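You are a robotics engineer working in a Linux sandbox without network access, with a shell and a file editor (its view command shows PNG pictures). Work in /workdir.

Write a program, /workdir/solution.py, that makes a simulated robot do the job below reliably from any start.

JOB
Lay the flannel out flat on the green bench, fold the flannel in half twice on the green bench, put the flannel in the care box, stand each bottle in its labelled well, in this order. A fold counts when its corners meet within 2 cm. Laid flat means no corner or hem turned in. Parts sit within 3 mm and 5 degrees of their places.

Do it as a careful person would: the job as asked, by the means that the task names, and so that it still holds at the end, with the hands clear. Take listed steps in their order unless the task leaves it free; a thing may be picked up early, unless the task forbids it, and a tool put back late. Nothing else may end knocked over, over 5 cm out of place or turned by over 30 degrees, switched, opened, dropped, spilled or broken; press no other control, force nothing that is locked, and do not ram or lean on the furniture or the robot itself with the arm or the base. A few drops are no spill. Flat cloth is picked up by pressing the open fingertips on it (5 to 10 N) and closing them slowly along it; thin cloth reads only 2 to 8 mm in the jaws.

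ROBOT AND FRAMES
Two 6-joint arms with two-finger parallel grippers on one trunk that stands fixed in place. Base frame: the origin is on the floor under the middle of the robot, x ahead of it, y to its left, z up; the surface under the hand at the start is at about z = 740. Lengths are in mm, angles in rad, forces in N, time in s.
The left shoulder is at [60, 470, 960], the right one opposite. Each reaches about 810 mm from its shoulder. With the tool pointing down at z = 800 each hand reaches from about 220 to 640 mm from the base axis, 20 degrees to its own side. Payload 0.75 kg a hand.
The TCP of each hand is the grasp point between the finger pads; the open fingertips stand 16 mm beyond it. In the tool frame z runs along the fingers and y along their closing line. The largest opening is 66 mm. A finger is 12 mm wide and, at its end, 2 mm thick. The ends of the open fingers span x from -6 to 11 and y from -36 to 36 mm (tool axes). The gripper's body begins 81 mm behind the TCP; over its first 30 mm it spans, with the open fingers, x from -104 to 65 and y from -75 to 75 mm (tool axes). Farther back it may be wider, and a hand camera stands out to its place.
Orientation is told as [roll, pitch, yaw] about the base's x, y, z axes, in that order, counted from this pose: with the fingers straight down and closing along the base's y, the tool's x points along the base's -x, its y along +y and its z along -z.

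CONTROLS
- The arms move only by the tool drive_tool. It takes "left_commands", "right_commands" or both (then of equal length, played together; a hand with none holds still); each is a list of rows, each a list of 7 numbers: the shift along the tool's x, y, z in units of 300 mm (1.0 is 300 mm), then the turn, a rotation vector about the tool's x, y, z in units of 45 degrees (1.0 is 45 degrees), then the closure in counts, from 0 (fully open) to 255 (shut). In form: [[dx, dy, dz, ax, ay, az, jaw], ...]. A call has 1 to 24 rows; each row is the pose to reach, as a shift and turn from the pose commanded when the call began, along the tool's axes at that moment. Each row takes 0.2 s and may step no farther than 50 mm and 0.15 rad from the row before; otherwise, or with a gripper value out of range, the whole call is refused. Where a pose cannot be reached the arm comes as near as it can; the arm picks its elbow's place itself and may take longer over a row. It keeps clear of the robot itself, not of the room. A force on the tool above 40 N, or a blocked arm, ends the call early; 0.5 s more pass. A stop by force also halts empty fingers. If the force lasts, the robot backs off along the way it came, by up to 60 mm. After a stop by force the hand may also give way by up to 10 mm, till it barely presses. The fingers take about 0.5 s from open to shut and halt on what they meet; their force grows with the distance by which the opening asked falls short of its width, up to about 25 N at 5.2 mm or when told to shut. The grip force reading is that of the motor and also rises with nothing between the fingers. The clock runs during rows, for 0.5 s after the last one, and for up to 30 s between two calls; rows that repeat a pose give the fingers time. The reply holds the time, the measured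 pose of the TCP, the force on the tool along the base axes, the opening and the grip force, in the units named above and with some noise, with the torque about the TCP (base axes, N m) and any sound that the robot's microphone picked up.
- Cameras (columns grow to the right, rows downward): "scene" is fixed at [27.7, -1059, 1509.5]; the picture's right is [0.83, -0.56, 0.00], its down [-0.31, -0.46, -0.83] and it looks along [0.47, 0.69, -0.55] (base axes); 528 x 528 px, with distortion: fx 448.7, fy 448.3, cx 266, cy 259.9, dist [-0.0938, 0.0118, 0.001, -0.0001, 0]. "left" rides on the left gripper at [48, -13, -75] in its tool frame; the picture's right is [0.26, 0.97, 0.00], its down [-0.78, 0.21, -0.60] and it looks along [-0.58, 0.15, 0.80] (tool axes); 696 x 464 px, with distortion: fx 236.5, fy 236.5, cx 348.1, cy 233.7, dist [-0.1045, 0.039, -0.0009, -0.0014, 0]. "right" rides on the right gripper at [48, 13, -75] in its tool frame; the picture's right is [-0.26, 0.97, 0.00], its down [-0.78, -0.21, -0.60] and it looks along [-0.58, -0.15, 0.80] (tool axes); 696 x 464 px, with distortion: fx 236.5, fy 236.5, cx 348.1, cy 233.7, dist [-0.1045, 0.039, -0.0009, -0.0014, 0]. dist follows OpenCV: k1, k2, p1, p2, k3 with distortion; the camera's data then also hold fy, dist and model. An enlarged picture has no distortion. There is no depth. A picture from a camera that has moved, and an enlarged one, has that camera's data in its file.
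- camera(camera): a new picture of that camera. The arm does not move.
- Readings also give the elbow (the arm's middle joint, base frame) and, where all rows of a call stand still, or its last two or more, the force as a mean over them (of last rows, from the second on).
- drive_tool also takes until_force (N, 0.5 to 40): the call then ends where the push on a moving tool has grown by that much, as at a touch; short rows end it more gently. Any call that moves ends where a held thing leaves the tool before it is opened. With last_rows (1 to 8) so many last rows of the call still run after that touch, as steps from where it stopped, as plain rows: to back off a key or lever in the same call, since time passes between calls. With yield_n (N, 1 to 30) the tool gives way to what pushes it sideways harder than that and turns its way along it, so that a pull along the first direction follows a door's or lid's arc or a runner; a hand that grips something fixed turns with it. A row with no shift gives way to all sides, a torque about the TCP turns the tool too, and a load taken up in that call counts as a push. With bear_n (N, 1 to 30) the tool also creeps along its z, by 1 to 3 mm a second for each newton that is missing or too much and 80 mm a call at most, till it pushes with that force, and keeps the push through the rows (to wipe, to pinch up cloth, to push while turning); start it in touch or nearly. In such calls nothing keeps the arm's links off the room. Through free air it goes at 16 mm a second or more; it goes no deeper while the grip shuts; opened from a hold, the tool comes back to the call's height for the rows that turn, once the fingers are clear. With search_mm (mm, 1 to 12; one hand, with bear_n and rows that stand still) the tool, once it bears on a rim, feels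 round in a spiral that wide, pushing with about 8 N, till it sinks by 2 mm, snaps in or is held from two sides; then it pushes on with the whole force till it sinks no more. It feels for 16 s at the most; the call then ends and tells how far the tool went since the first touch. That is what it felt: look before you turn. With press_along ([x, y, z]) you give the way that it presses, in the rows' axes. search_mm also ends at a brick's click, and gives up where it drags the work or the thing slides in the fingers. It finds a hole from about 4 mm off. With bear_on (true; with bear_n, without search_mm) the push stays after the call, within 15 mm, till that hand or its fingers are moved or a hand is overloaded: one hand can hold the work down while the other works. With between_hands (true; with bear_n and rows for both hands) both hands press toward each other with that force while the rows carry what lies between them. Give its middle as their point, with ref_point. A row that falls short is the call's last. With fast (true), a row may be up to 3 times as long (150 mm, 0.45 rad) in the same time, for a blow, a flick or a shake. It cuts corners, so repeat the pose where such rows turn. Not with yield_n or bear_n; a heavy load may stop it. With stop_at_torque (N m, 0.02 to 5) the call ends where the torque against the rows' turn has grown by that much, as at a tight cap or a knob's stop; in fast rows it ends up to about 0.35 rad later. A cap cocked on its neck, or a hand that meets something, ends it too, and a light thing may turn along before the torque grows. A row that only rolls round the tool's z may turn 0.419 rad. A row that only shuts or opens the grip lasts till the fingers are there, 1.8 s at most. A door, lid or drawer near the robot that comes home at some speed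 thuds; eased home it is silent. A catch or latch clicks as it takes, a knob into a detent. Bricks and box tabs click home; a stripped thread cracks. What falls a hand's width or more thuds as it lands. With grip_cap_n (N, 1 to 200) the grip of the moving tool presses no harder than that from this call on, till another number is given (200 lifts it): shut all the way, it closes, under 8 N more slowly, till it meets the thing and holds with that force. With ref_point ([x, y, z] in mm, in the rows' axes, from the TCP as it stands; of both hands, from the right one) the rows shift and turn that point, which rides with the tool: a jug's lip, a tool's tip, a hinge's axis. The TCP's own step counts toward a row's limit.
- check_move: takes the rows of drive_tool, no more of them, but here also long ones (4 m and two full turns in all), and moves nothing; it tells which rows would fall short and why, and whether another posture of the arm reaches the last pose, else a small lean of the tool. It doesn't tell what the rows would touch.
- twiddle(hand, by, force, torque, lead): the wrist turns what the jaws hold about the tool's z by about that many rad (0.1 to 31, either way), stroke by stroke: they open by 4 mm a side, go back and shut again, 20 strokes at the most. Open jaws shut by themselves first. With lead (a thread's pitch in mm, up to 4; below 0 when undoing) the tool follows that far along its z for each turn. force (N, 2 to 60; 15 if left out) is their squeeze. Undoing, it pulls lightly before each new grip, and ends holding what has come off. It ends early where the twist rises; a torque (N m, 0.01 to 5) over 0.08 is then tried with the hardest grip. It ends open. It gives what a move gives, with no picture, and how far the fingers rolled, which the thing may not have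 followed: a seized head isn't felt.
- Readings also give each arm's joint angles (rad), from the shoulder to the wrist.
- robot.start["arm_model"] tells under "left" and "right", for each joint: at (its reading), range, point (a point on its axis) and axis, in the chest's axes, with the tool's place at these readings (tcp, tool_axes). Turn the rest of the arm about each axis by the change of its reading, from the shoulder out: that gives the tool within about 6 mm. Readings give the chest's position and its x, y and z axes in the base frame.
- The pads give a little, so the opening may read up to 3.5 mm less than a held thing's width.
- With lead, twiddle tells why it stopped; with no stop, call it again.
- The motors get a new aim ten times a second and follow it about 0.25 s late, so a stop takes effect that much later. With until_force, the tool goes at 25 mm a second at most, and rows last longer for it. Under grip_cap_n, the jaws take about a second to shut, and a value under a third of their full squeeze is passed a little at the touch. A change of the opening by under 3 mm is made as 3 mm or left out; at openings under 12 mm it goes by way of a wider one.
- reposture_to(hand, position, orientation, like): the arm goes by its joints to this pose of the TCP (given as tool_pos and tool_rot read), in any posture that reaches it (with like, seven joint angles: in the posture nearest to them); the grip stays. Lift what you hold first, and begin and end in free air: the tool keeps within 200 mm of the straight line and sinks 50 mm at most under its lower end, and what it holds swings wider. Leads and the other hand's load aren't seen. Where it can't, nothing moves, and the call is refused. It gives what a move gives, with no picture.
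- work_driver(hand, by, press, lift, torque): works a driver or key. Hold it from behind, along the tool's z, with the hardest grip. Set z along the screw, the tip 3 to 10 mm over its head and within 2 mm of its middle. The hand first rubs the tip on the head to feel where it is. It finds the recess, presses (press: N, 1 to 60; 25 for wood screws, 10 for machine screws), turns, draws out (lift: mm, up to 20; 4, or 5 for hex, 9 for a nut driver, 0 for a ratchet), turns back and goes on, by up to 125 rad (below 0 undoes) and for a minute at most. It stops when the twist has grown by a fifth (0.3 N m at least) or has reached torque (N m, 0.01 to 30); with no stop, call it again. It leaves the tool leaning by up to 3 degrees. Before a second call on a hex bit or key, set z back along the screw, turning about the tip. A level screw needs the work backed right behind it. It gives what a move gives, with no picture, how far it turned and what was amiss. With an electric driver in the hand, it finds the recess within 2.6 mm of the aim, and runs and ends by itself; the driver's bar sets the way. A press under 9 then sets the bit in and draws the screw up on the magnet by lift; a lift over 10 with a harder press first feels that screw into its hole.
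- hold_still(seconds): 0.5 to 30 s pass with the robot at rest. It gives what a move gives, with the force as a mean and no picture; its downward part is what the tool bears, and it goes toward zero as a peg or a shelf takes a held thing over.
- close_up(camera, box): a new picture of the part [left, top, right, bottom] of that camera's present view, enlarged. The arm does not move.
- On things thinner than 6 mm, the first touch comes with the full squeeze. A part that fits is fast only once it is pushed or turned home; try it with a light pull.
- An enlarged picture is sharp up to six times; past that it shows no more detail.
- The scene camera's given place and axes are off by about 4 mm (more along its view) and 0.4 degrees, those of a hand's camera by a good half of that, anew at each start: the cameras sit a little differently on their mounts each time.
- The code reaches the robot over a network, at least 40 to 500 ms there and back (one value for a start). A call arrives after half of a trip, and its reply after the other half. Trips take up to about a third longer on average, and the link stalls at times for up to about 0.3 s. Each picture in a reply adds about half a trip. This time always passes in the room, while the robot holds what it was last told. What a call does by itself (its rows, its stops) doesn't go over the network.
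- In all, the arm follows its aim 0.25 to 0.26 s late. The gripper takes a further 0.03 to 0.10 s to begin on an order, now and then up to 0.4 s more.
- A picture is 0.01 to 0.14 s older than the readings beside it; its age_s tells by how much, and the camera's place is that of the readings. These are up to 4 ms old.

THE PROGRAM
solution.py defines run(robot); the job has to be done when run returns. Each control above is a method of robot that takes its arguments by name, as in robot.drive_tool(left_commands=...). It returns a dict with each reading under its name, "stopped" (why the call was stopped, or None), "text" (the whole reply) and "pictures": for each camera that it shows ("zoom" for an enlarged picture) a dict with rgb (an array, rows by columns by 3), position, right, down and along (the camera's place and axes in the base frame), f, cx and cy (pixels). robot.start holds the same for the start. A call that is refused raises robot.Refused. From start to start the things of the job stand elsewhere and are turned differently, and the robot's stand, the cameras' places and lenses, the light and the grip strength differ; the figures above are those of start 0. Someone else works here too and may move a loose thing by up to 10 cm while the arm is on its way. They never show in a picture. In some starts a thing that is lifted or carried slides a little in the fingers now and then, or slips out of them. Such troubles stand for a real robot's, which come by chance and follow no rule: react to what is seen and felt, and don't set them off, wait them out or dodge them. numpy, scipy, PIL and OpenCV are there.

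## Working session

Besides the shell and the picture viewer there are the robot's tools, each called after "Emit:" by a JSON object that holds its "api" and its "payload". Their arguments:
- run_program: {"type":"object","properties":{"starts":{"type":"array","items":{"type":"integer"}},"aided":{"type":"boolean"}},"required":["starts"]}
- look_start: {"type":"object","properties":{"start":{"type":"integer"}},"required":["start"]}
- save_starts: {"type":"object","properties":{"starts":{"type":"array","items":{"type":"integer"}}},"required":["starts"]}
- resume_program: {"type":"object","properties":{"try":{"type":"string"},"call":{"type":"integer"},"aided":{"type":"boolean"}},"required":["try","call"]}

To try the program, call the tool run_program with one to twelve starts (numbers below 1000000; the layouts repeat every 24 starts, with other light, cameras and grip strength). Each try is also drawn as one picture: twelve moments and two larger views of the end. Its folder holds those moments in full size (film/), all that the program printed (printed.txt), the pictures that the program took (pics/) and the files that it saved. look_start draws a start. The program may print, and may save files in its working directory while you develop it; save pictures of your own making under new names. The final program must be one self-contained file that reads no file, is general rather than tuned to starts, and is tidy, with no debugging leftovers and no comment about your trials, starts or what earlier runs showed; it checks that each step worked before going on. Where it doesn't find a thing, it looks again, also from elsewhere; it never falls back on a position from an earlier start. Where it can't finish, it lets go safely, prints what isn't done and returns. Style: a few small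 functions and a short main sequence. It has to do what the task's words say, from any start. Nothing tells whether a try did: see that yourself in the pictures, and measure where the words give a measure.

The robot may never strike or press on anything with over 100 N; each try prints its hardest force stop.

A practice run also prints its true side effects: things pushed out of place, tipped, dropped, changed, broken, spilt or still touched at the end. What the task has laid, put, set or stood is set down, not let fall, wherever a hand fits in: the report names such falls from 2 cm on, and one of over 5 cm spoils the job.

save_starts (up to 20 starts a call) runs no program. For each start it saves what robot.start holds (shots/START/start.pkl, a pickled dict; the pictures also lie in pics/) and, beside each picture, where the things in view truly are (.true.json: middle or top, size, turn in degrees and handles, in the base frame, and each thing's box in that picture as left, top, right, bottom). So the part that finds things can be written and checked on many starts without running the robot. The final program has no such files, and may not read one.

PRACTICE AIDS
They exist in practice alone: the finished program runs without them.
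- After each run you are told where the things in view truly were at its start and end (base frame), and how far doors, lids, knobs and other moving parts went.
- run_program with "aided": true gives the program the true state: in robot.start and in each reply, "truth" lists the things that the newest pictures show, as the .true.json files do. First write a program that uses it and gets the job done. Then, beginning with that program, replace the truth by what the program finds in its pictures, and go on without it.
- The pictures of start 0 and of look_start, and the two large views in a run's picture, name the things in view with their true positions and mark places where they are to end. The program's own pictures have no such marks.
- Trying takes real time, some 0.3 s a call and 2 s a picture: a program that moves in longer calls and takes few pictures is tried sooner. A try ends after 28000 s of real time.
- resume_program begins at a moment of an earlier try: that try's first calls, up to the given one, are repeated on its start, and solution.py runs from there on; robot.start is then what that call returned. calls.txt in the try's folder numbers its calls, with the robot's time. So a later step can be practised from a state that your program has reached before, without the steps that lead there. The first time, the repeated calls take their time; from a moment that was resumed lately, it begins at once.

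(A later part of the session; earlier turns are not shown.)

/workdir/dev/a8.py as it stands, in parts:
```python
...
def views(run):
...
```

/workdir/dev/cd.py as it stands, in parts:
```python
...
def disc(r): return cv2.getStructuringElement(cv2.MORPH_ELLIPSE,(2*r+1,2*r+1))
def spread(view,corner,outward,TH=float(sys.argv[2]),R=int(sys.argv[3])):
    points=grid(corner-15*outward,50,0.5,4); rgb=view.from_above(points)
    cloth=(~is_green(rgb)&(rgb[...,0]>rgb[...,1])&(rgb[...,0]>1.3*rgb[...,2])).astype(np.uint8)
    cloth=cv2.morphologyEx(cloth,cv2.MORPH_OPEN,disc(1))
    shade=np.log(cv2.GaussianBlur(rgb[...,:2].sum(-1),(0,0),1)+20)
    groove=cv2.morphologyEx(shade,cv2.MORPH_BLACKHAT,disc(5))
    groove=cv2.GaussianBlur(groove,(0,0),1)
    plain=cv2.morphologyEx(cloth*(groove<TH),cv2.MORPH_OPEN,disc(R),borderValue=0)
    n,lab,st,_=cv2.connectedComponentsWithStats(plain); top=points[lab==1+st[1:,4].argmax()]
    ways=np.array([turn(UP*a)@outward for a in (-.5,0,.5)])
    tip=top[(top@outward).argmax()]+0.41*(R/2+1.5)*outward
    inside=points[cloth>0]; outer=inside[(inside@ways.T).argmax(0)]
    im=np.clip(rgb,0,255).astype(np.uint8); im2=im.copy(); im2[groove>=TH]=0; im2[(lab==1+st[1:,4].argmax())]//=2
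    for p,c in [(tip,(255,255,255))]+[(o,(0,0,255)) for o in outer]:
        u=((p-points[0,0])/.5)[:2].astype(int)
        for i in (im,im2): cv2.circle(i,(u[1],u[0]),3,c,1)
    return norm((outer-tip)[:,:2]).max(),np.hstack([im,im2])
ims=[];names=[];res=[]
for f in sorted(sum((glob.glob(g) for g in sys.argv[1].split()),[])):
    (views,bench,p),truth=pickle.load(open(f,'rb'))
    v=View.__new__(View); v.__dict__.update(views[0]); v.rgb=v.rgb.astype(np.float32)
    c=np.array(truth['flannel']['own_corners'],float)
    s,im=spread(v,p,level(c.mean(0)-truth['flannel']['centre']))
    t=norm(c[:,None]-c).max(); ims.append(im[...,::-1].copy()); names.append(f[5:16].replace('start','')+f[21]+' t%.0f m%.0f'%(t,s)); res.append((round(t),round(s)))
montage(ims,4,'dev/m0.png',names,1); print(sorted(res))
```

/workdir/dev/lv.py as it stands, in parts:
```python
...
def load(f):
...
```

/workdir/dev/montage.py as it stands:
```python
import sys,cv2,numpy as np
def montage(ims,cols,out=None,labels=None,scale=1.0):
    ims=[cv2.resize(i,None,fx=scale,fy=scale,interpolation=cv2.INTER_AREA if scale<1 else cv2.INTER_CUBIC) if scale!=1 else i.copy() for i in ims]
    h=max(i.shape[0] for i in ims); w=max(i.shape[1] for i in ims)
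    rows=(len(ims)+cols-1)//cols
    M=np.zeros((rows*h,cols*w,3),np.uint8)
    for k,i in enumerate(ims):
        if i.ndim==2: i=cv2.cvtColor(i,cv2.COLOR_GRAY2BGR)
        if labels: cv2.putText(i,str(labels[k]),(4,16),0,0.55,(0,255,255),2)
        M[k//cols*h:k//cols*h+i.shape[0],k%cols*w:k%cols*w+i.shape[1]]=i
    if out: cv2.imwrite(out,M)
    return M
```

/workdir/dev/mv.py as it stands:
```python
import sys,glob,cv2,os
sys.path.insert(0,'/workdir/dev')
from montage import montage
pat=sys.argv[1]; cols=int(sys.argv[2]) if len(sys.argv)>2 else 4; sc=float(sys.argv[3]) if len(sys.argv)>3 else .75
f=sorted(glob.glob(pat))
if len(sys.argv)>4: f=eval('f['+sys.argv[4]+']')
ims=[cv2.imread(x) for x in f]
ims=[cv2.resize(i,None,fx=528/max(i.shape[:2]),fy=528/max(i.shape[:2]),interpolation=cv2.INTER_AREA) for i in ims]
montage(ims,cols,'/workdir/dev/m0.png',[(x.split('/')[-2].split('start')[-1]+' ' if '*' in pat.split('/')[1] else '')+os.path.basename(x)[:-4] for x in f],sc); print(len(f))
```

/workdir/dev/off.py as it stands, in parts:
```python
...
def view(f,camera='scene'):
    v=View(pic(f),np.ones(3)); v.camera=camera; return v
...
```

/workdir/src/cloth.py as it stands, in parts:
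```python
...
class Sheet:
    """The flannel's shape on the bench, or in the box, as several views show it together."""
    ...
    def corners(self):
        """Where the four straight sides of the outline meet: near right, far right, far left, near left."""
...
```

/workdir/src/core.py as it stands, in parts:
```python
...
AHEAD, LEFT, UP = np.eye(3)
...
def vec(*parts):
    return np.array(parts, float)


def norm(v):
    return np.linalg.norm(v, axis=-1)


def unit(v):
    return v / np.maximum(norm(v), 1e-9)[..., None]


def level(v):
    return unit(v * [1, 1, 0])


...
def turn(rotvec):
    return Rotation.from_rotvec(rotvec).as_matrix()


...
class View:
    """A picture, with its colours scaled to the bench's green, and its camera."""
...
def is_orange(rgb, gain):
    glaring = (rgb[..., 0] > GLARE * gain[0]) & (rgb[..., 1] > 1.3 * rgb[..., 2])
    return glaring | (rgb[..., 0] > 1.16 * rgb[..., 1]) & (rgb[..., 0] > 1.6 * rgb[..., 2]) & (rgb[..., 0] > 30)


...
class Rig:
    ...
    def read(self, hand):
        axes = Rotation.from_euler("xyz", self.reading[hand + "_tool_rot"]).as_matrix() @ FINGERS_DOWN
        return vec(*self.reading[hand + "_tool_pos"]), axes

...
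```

View /workdir/dev/m0.png

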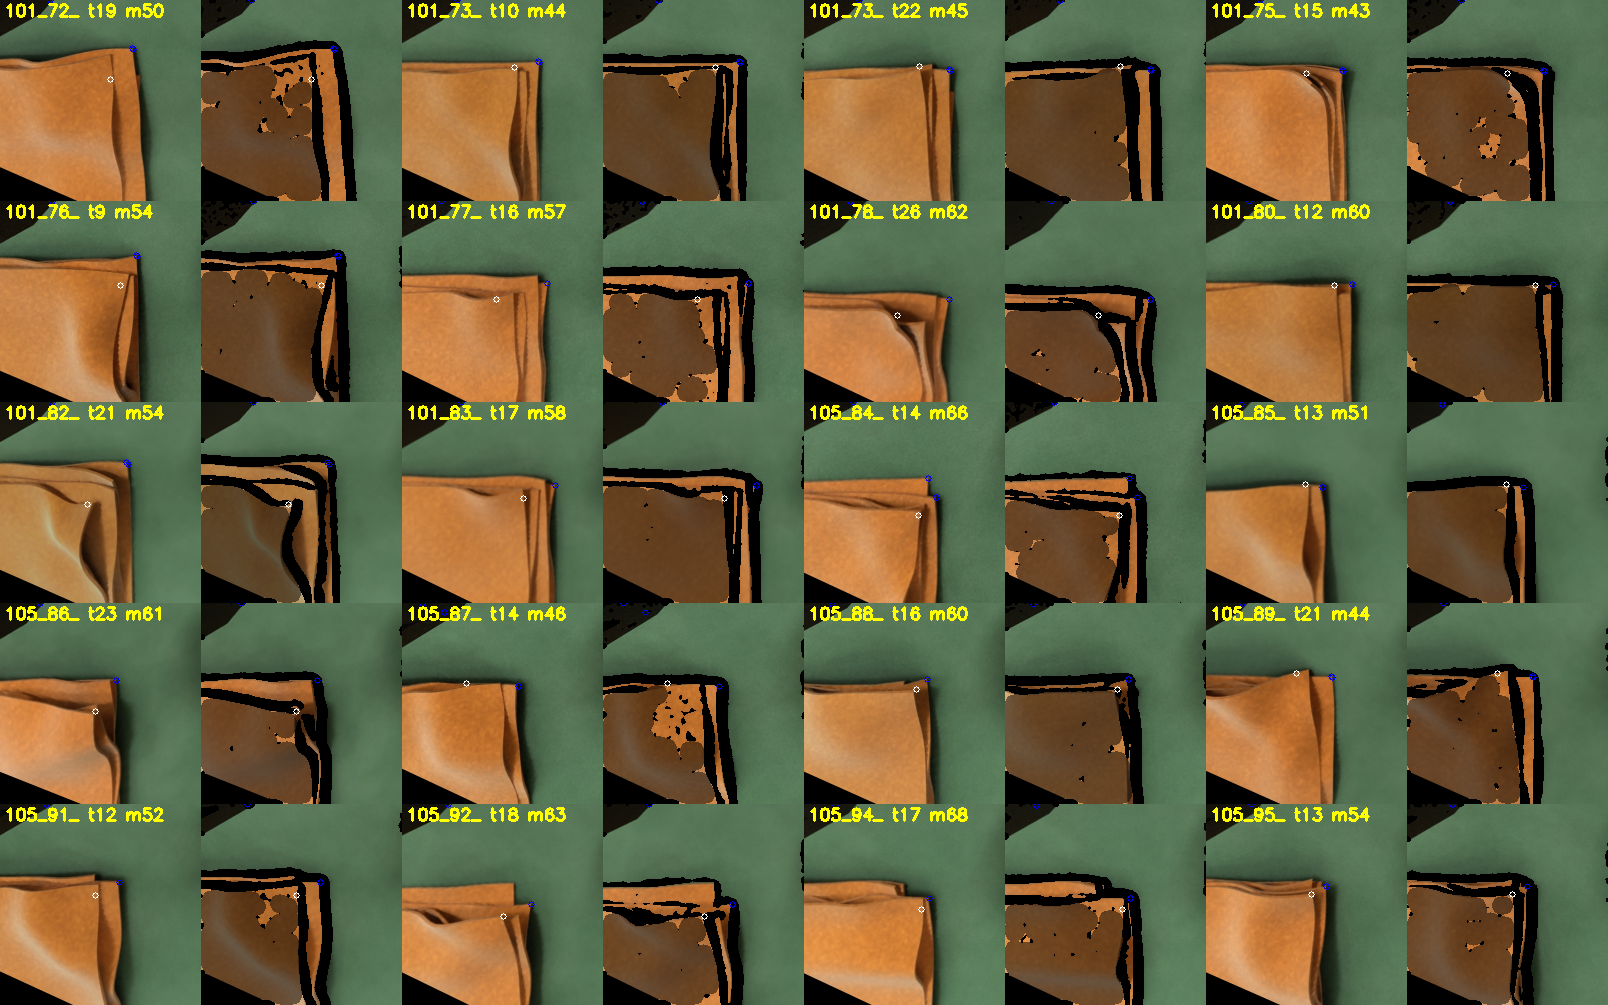

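```bash
cd /workdir && python3 - <<'E'
s=open('dev/cd.py').read()
a=s.index("    cloth=(~"); b=s.index("    im=np.clip")
s=s[:a]+'''    def largest(mask):
        _,lab,st,_=cv2.connectedComponentsWithStats(mask.astype(np.uint8)); return lab==1+st[1:,4].argmax()
    cloth=largest(cv2.morphologyEx(is_orange(rgb,view.gain).astype(np.uint8),cv2.MORPH_OPEN,disc(2)))
    shade=np.log(cv2.GaussianBlur(rgb[...,:2].sum(-1),(0,0),1)+20)
    groove=cv2.GaussianBlur(cv2.morphologyEx(shade,cv2.MORPH_BLACKHAT,disc(4)),(0,0),1)
    _,lab,st,_=cv2.connectedComponentsWithStats((groove>TH).astype(np.uint8))
    hems=(lab>0)&(st[:,2:4].max(1)>24)[lab]
    topm=largest(cv2.morphologyEx((cloth&~hems).astype(np.uint8),cv2.MORPH_OPEN,disc(R))); top=points[topm]
    ways=np.array([turn(UP*a)@outward for a in (-.6,0,.6)])
    tip=top[(top@outward).argmax()]+4*outward
    inside=points[cloth]; outer=inside[(inside@ways.T).argmax(0)]
'''+s[b:].replace("im2[groove>=TH]=0; im2[(lab==1+st[1:,4].argmax())]//=2","im2[hems]=0; im2[topm]//=2")
s=s.replace("level(c.mean(0)-truth['flannel']['centre'])","unit(vec(-1,1,0))")
open('dev/cd.py','w').write(s)
E
python3 dev/cd.py 'runs/10[15]*/k*_corner.pkl' .03 8;python3 dev/cd.py 'runs/10[15]*/k*_corner.pkl' .045 8; python3 dev/cd.py 'runs/10[15]*/k*_corner.pkl' .035 8
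```

```text
[(9, 9), (10, 11), (12, 8), (12, 9), (13, 6), (13, 6), (14, 7), (14, 15), (15, 14), (16, 2), (16, 18), (17, 14), (17, 16), (18, 16), (19, 18), (21, 12), (21, 26), (22, 15), (23, 18), (26, 26)]
[(9, 9), (10, 11), (12, 8), (12, 11), (13, 6), (13, 6), (14, 9), (14, 15), (15, 15), (16, 2), (16, 17), (17, 15), (17, 16), (18, 16), (19, 18), (21, 12), (21, 26), (22, 15), (23, 17), (26, 26)]
[(9, 9), (10, 11), (12, 8), (12, 9), (13, 6), (13, 6), (14, 9), (14, 15), (15, 15), (16, 2), (16, 17), (17, 14), (17, 16), (18, 16), (19, 18), (21, 12), (21, 26), (22, 15), (23, 17), (26, 26)]
```

View /workdir/dev/m0.png

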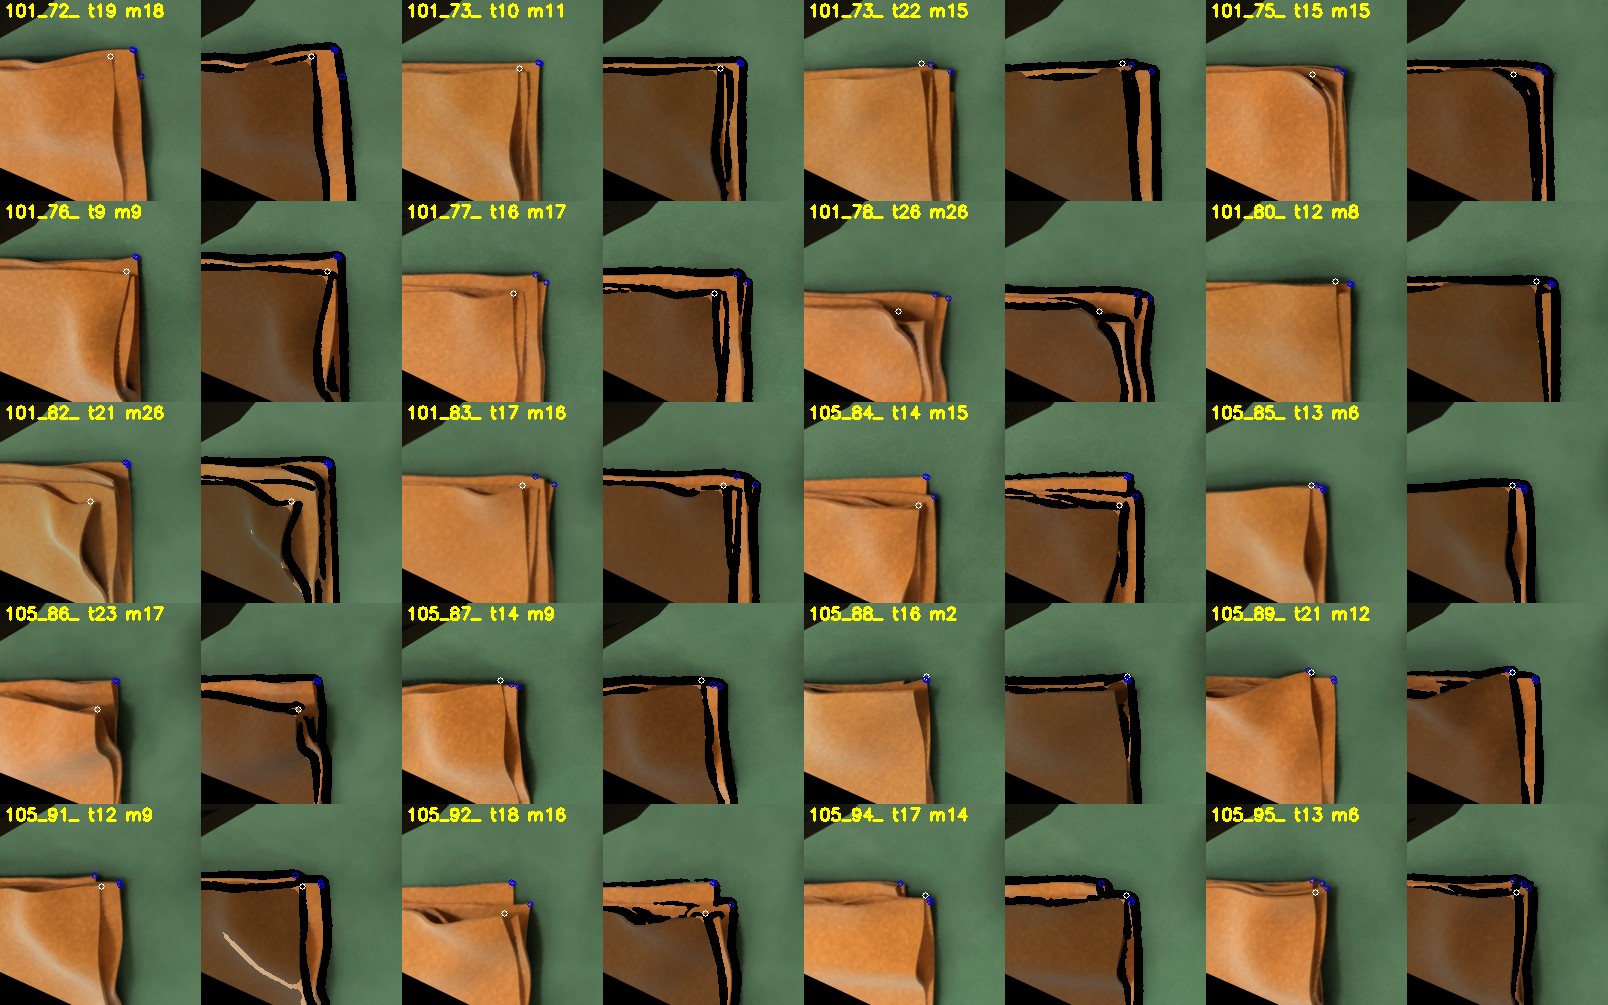

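```bash
cd /workdir && python3 - <<'E'
s=open('dev/cd.py').read()
a=s.index("ims=[];names")
s=s[:a].replace("50,0.5,4)","50,0.5,H)")+'''
ims=[];names=[];res=[]
for f in sorted(sum((glob.glob(g) for g in sys.argv[1].split()),[])):
    try: (views,bench,box,size),truth=pickle.load(open(f,'rb'))
    except Exception: continue
    v=View.__new__(View); v.__dict__.update(views[-1]); v.rgb=v.rgb.astype(np.float32)
    c=np.array(truth['flannel']['own_corners'],float)
    if v.camera!='right' or norm(c[:,None]-c).max()>48: continue
    H=9; rig=types.SimpleNamespace(bench=bench,box=box); st=Sheet(rig,[v],height=9,boxed=True); k=st.corners()
    s,im=spread(v,k[3],level(k[3]-k[1]))
    t=norm(c[:,None]-c).max(); t2=norm((c[:,None]-c)[...,:2]).max(); ims.append(im[...,::-1].copy()); names.append(f[5:16].replace('start','')+f[21]+' t%.0f/%.0f m%.0f'%(t,t2,s)); res.append((round(t),round(t2),round(s)))
montage(ims,4,'dev/m0.png',names,1); print(sorted(res))
'''
open('dev/ce.py','w').write(s)
E
python3 dev/ce.py 'runs/*/k*_neat.pkl' .025 8;python3 dev/ce.py 'runs/*/k*_neat.pkl' .035 8
```

```text
[(9, 7, 12), (11, 6, 4), (12, 7, 10), (12, 10, 8), (13, 13, 12), (15, 13, 11), (16, 11, 13), (16, 15, 6), (21, 15, 13), (21, 20, 18), (22, 21, 13), (23, 21, 21), (25, 18, 15), (25, 24, 24), (25, 25, 24), (29, 28, 21), (32, 28, 28), (36, 36, 35), (38, 38, 38), (42, 42, 9), (46, 46, 47)]
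[(9, 7, 12), (11, 6, 4), (12, 7, 10), (12, 10, 11), (13, 13, 13), (15, 13, 10), (16, 11, 16), (16, 15, 6), (21, 15, 12), (21, 20, 17), (22, 21, 13), (23, 21, 20), (25, 18, 15), (25, 24, 26), (25, 25, 11), (29, 28, 20), (32, 28, 4), (36, 36, 35), (38, 38, 37), (42, 42, 9), (46, 46, 22)]
```

View /workdir/dev/m0.png

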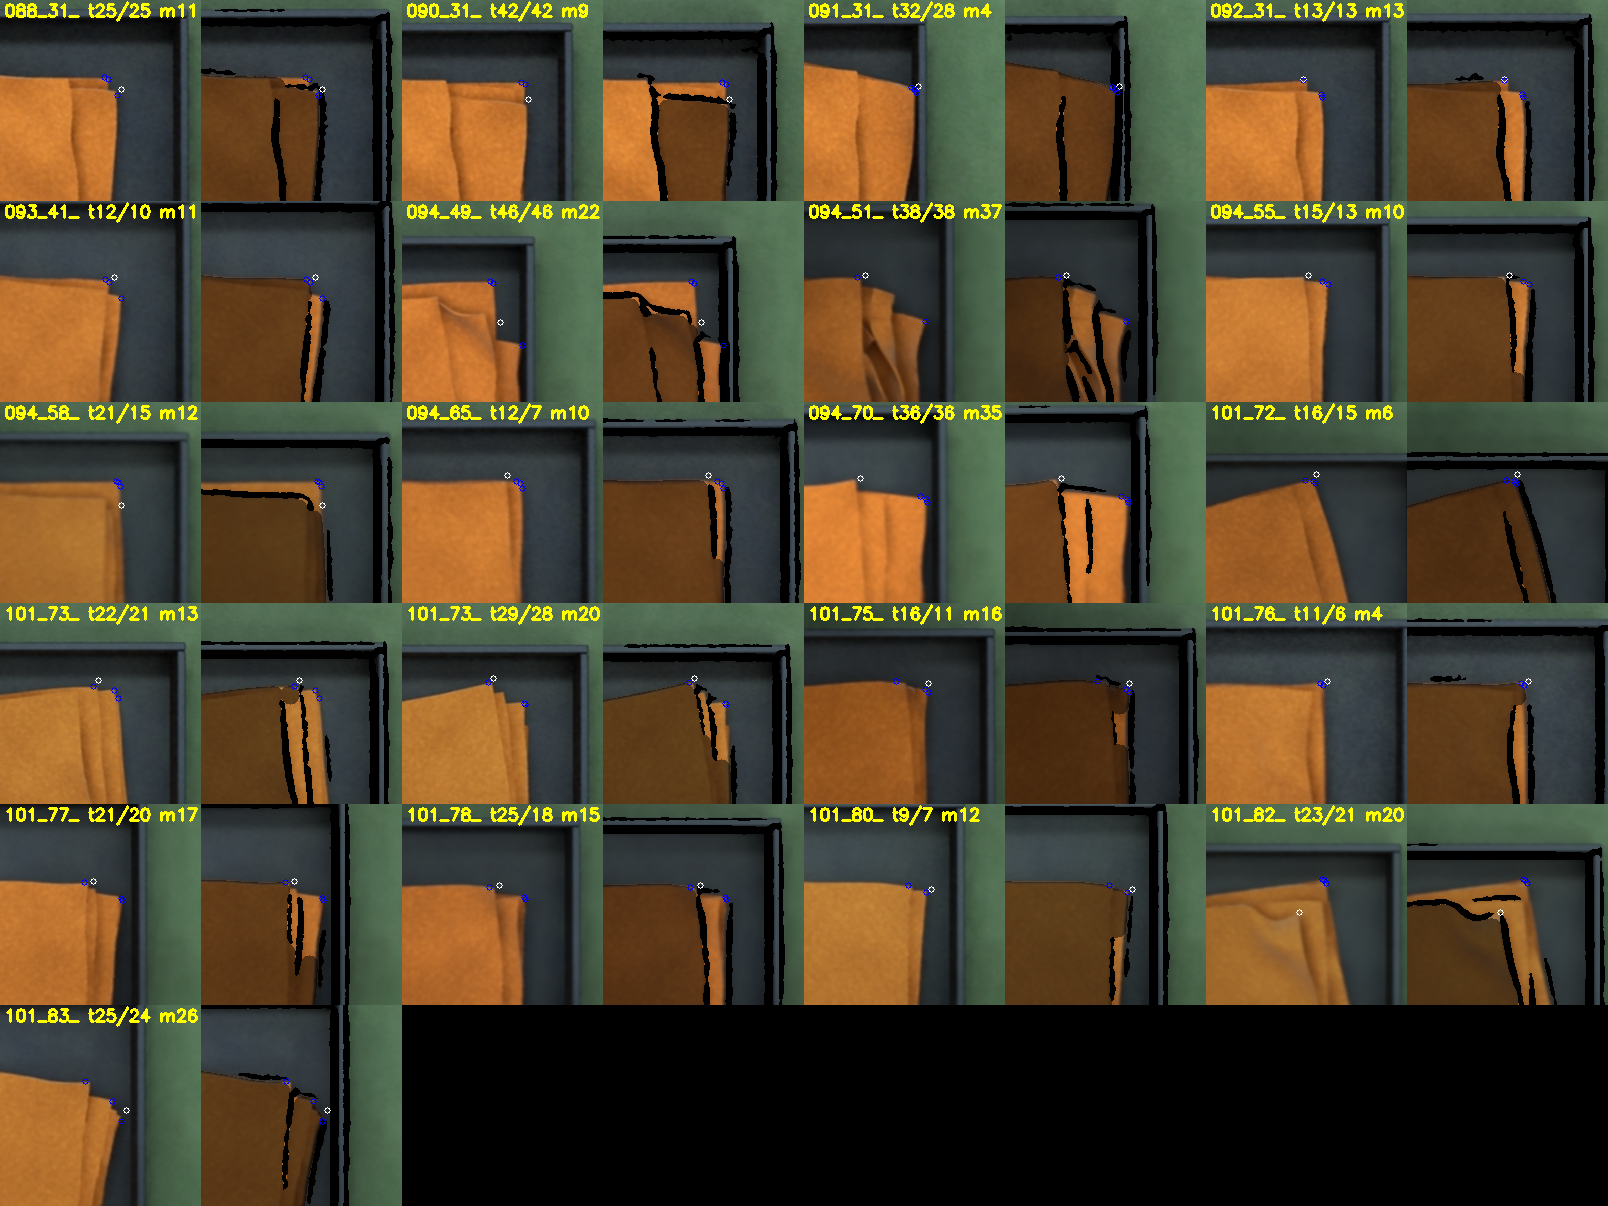

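```bash
cd /workdir && python3 dev/mv.py "runs/105_start93/v*survey*" 6 .5; grep -E 'pair|stretched|STOP|TEXT|WRIST' runs/105_start93/log.txt | sed -E 's/ t=[0-9]+ r=[0-9]+//' | cut -c1-130 | head -70; grep -h -E 'STOP|TEXT|WRIST|REPOS' runs/105_*/log.txt | cut -c1-170 | head -30
```

```text
17
[95] pair None
[109] pair [([503.0, 227.0], 'true', 'end', 0.0, 'c3'), ([408.0, -25.0], 'no', 'end', 0.3, 'c1')]
[137] stretched to 344 [3.9, 3.4] [11.4, -8.7, 2.2] [11.9, 7.8, 3.2]
[148] pair [([612.0, 223.0], 'true', 'end', 0.25, 'c3'), ([428.0, -13.0], 'true', 'end', 0.4, 'c0')]
[168] stretched to 231 [2.2, 2.0] [12.4, -11.1, 2.9] [13.6, 10.5, 4.0]
[178] pair [([294.0, 178.0], 'true', 'end', 0.0, 'c3'), ([275.0, -115.0], 'true', 'end', 0.0, 'c0')]
[194] stretched to 237 [2.7, 1.4] [14.0, -10.7, 5.3] [12.9, 9.8, 4.0]
[204] pair [([573.0, 100.0], 'no', 'end', 0.4, 'c2'), ([566.0, -133.0], 'true', 'end', 0.35, 'c1')]
[224] stretched to 179 [2.9, 2.2] [13.1, -12.2, 4.0] [12.8, 10.9, 3.6]
[236] pair [([609.0, 113.0], 'no', 'end', 0.55, 'c2'), ([368.0, -130.0], 'no', 'end', 0.0, 'c0')]
[257] stretched to 308 [3.6, 2.1] [12.5, -9.8, 4.5] [13.3, 9.8, 3.1]
[269] pair [([627.0, 166.0], 'no', 'end', 0.5, 'c2'), ([395.0, 1.0], 'true', 'end', 0.25, 'c3')]
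[288] stretched to 241 [2.5, 1.5] [14.3, -11.1, 4.7] [13.4, 9.8, 3.4]
[313] pair [([332.0, 215.0], 'no', 'end', 0.0, 'c2'), ([419.0, -53.0], 'true', 'end', 0.1, 'c3')]
[334] stretched to 261 [4.1, 2.5] [13.0, -10.4, 2.7] [12.5, 9.4, 4.0]
[352] pair [([531.0, -4.0], 'true', 'end', 0.55, 'c0'), ([272.0, -149.0], 'true', 'end', 0.0, 'c3')]
[368] stretched to 223 [2.0, 2.4] [11.7, -10.0, 3.2] [12.8, 9.0, 3.7]
[380] pair [([360.0, 151.0], 'true', 'end', 0.0, 'c1'), ([354.0, -154.0], 'true', 'end', 0.0, 'c2')]
[395] stretched to 245 [2.2, 1.7] [13.1, -10.2, 3.1] [13.1, 10.1, 4.4]
[405] pair [([278.0, 149.0], 'true', 'deep', 0.0, 'c1'), ([287.0, -154.0], 'true', 'deep', 0.45, 'c2')]
[432] stretched to 191 [2.7, 2.1] [13.4, -11.1, 4.5] [13.5, 10.2, 3.1]
[445] pair [([407.0, 175.0], 'true', 'end', 0.0, 'c0'), ([368.0, -101.0], 'no', 'end', 0.0, 'c3')]
[461] stretched to 250 [1.5, 2.5] [12.5, -11.0, 4.1] [12.6, 10.3, 3.5]
[485] pair [([275.0, 145.0], 'true', 'end', 0.0, 'c0'), ([285.0, -161.0], 'true', 'end', 0.0, 'c3')]
[499] stretched to 233 [1.7, 2.2] [13.9, -10.5, 5.1] [14.2, 9.9, 4.0]
[501] STOP stopped in row 17 (left hand): the held thing left the tool; the commanded pose is now the measured one
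[273 t=477 r=804] WRIST left [0.429, 0.625, 0.0, 2.103, 1.997, 0.757, -0.965] [421.3, 167.4, 783.8]
[274 t=480 r=811] WRIST left [0.408, 0.67, 0.0, 2.108, 2.04, 0.785, -1.063] [422.8, 176.0, 768.2]
[275 t=482 r=815] WRIST left [0.494, 0.639, 0.0, 2.211, 2.417, 0.731, -1.632] [415.5, 178.6, 764.3]
[218 t=364 r=661] WRIST left [0.476, 0.623, 0.0, 2.108, 1.974, 0.766, -0.998] [401.9, 150.2, 783.4]
[219 t=368 r=668] WRIST left [0.461, 0.667, 0.0, 2.114, 2.011, 0.799, -1.079] [400.9, 156.1, 769.6]
[220 t=370 r=673] WRIST left [0.545, 0.634, 0.0, 2.222, 2.372, 0.742, -1.635] [392.1, 159.1, 765.0]
[214 t=357 r=634] STOP stopped in row 4 (left hand): the held thing left the tool; the commanded pose is now the measured one
[412 t=736 r=1371] WRIST left [0.436, 0.611, 0.0, 2.14, 1.918, 0.81, -0.967] [394.8, 163.8, 785.3]
[413 t=740 r=1381] WRIST left [0.419, 0.658, 0.0, 2.147, 1.95, 0.84, -1.042] [393.0, 170.4, 770.4]
[414 t=741 r=1386] WRIST left [0.499, 0.628, 0.0, 2.257, 2.309, 0.798, -1.604] [386.4, 171.8, 766.8]
[433 t=773 r=1454] TEXT right hand out of reach, approached as far as the arm can: row 12 (row 12: the arm can't take that pose from this posture; short by 24.0 mm and 0.
[363 t=630 r=1116] WRIST left [0.415, 0.599, 0.0, 2.166, 1.967, 0.833, -0.922] [399.6, 171.2, 791.4]
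[364 t=634 r=1123] WRIST left [0.4, 0.646, 0.0, 2.173, 2.002, 0.867, -0.995] [397.8, 177.5, 777.3]
[365 t=636 r=1127] WRIST left [0.49, 0.611, 0.0, 2.276, 2.36, 0.81, -1.552] [391.8, 177.6, 774.0]
[374 t=629 r=1031] WRIST left [0.379, 0.595, 0.0, 2.168, 1.929, 0.845, -0.939] [403.9, 182.2, 792.4]
[375 t=632 r=1040] WRIST left [0.354, 0.644, 0.0, 2.175, 1.953, 0.881, -1.014] [402.1, 190.9, 777.3]
[376 t=634 r=1045] WRIST left [0.447, 0.613, 0.0, 2.285, 2.321, 0.817, -1.578] [395.7, 190.8, 771.3]
[221 t=360 r=693] WRIST left [0.431, 0.623, 0.0, 2.094, 2.056, 0.805, -0.948] [429.3, 159.7, 796.9]
[222 t=364 r=702] WRIST left [0.414, 0.663, 0.0, 2.107, 2.089, 0.841, -1.023] [427.7, 167.8, 783.3]
[223 t=365 r=706] WRIST left [0.51, 0.632, 0.0, 2.21, 2.463, 0.77, -1.593] [418.9, 169.7, 775.2]
[288 t=418 r=737] WRIST right [0.674, 1.037, 0.0, 1.143, -0.208, 0.11, 0.546] [597.9, -45.9, 758.3]
[329 t=490 r=863] WRIST right [0.686, 1.059, 0.0, 1.105, -0.169, 0.113, 0.52] [597.9, -35.4, 757.4]
[185 t=338 r=637] WRIST left [0.447, 0.616, 0.0, 2.11, 2.012, 0.787, -0.946] [415.3, 157.5, 791.4]
[186 t=342 r=646] WRIST left [0.431, 0.653, 0.0, 2.128, 2.059, 0.82, -1.028] [412.9, 165.7, 778.1]
[187 t=344 r=651] WRIST left [0.517, 0.628, 0.0, 2.217, 2.402, 0.757, -1.588] [407.0, 166.7, 771.7]
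[62 t=72 r=60] WRIST right [0.237, 0.422, 0.0, 1.749, 0.143, 0.017, -0.143] [631.3, -331.2, 924.8]
[64 t=73 r=61] WRIST right [0.23, 0.597, 0.0, 1.59, 0.126, 0.002, -0.133] [669.2, -327.0, 885.6]
[71 t=79 r=66] WRIST right [0.23, 0.932, 0.0, 1.162, 0.068, 0.066, -0.07] [743.5, -308.3, 829.8]
[72 t=80 r=67] WRIST right [0.23, 1.009, 0.0, 1.086, -0.105, 0.094, 0.094] [749.9, -309.9, 803.7]
[73 t=81 r=67] WRIST right [0.23, 1.009, 0.0, 1.084, 0.03, 0.098, -0.038] [749.5, -307.4, 803.8]
```

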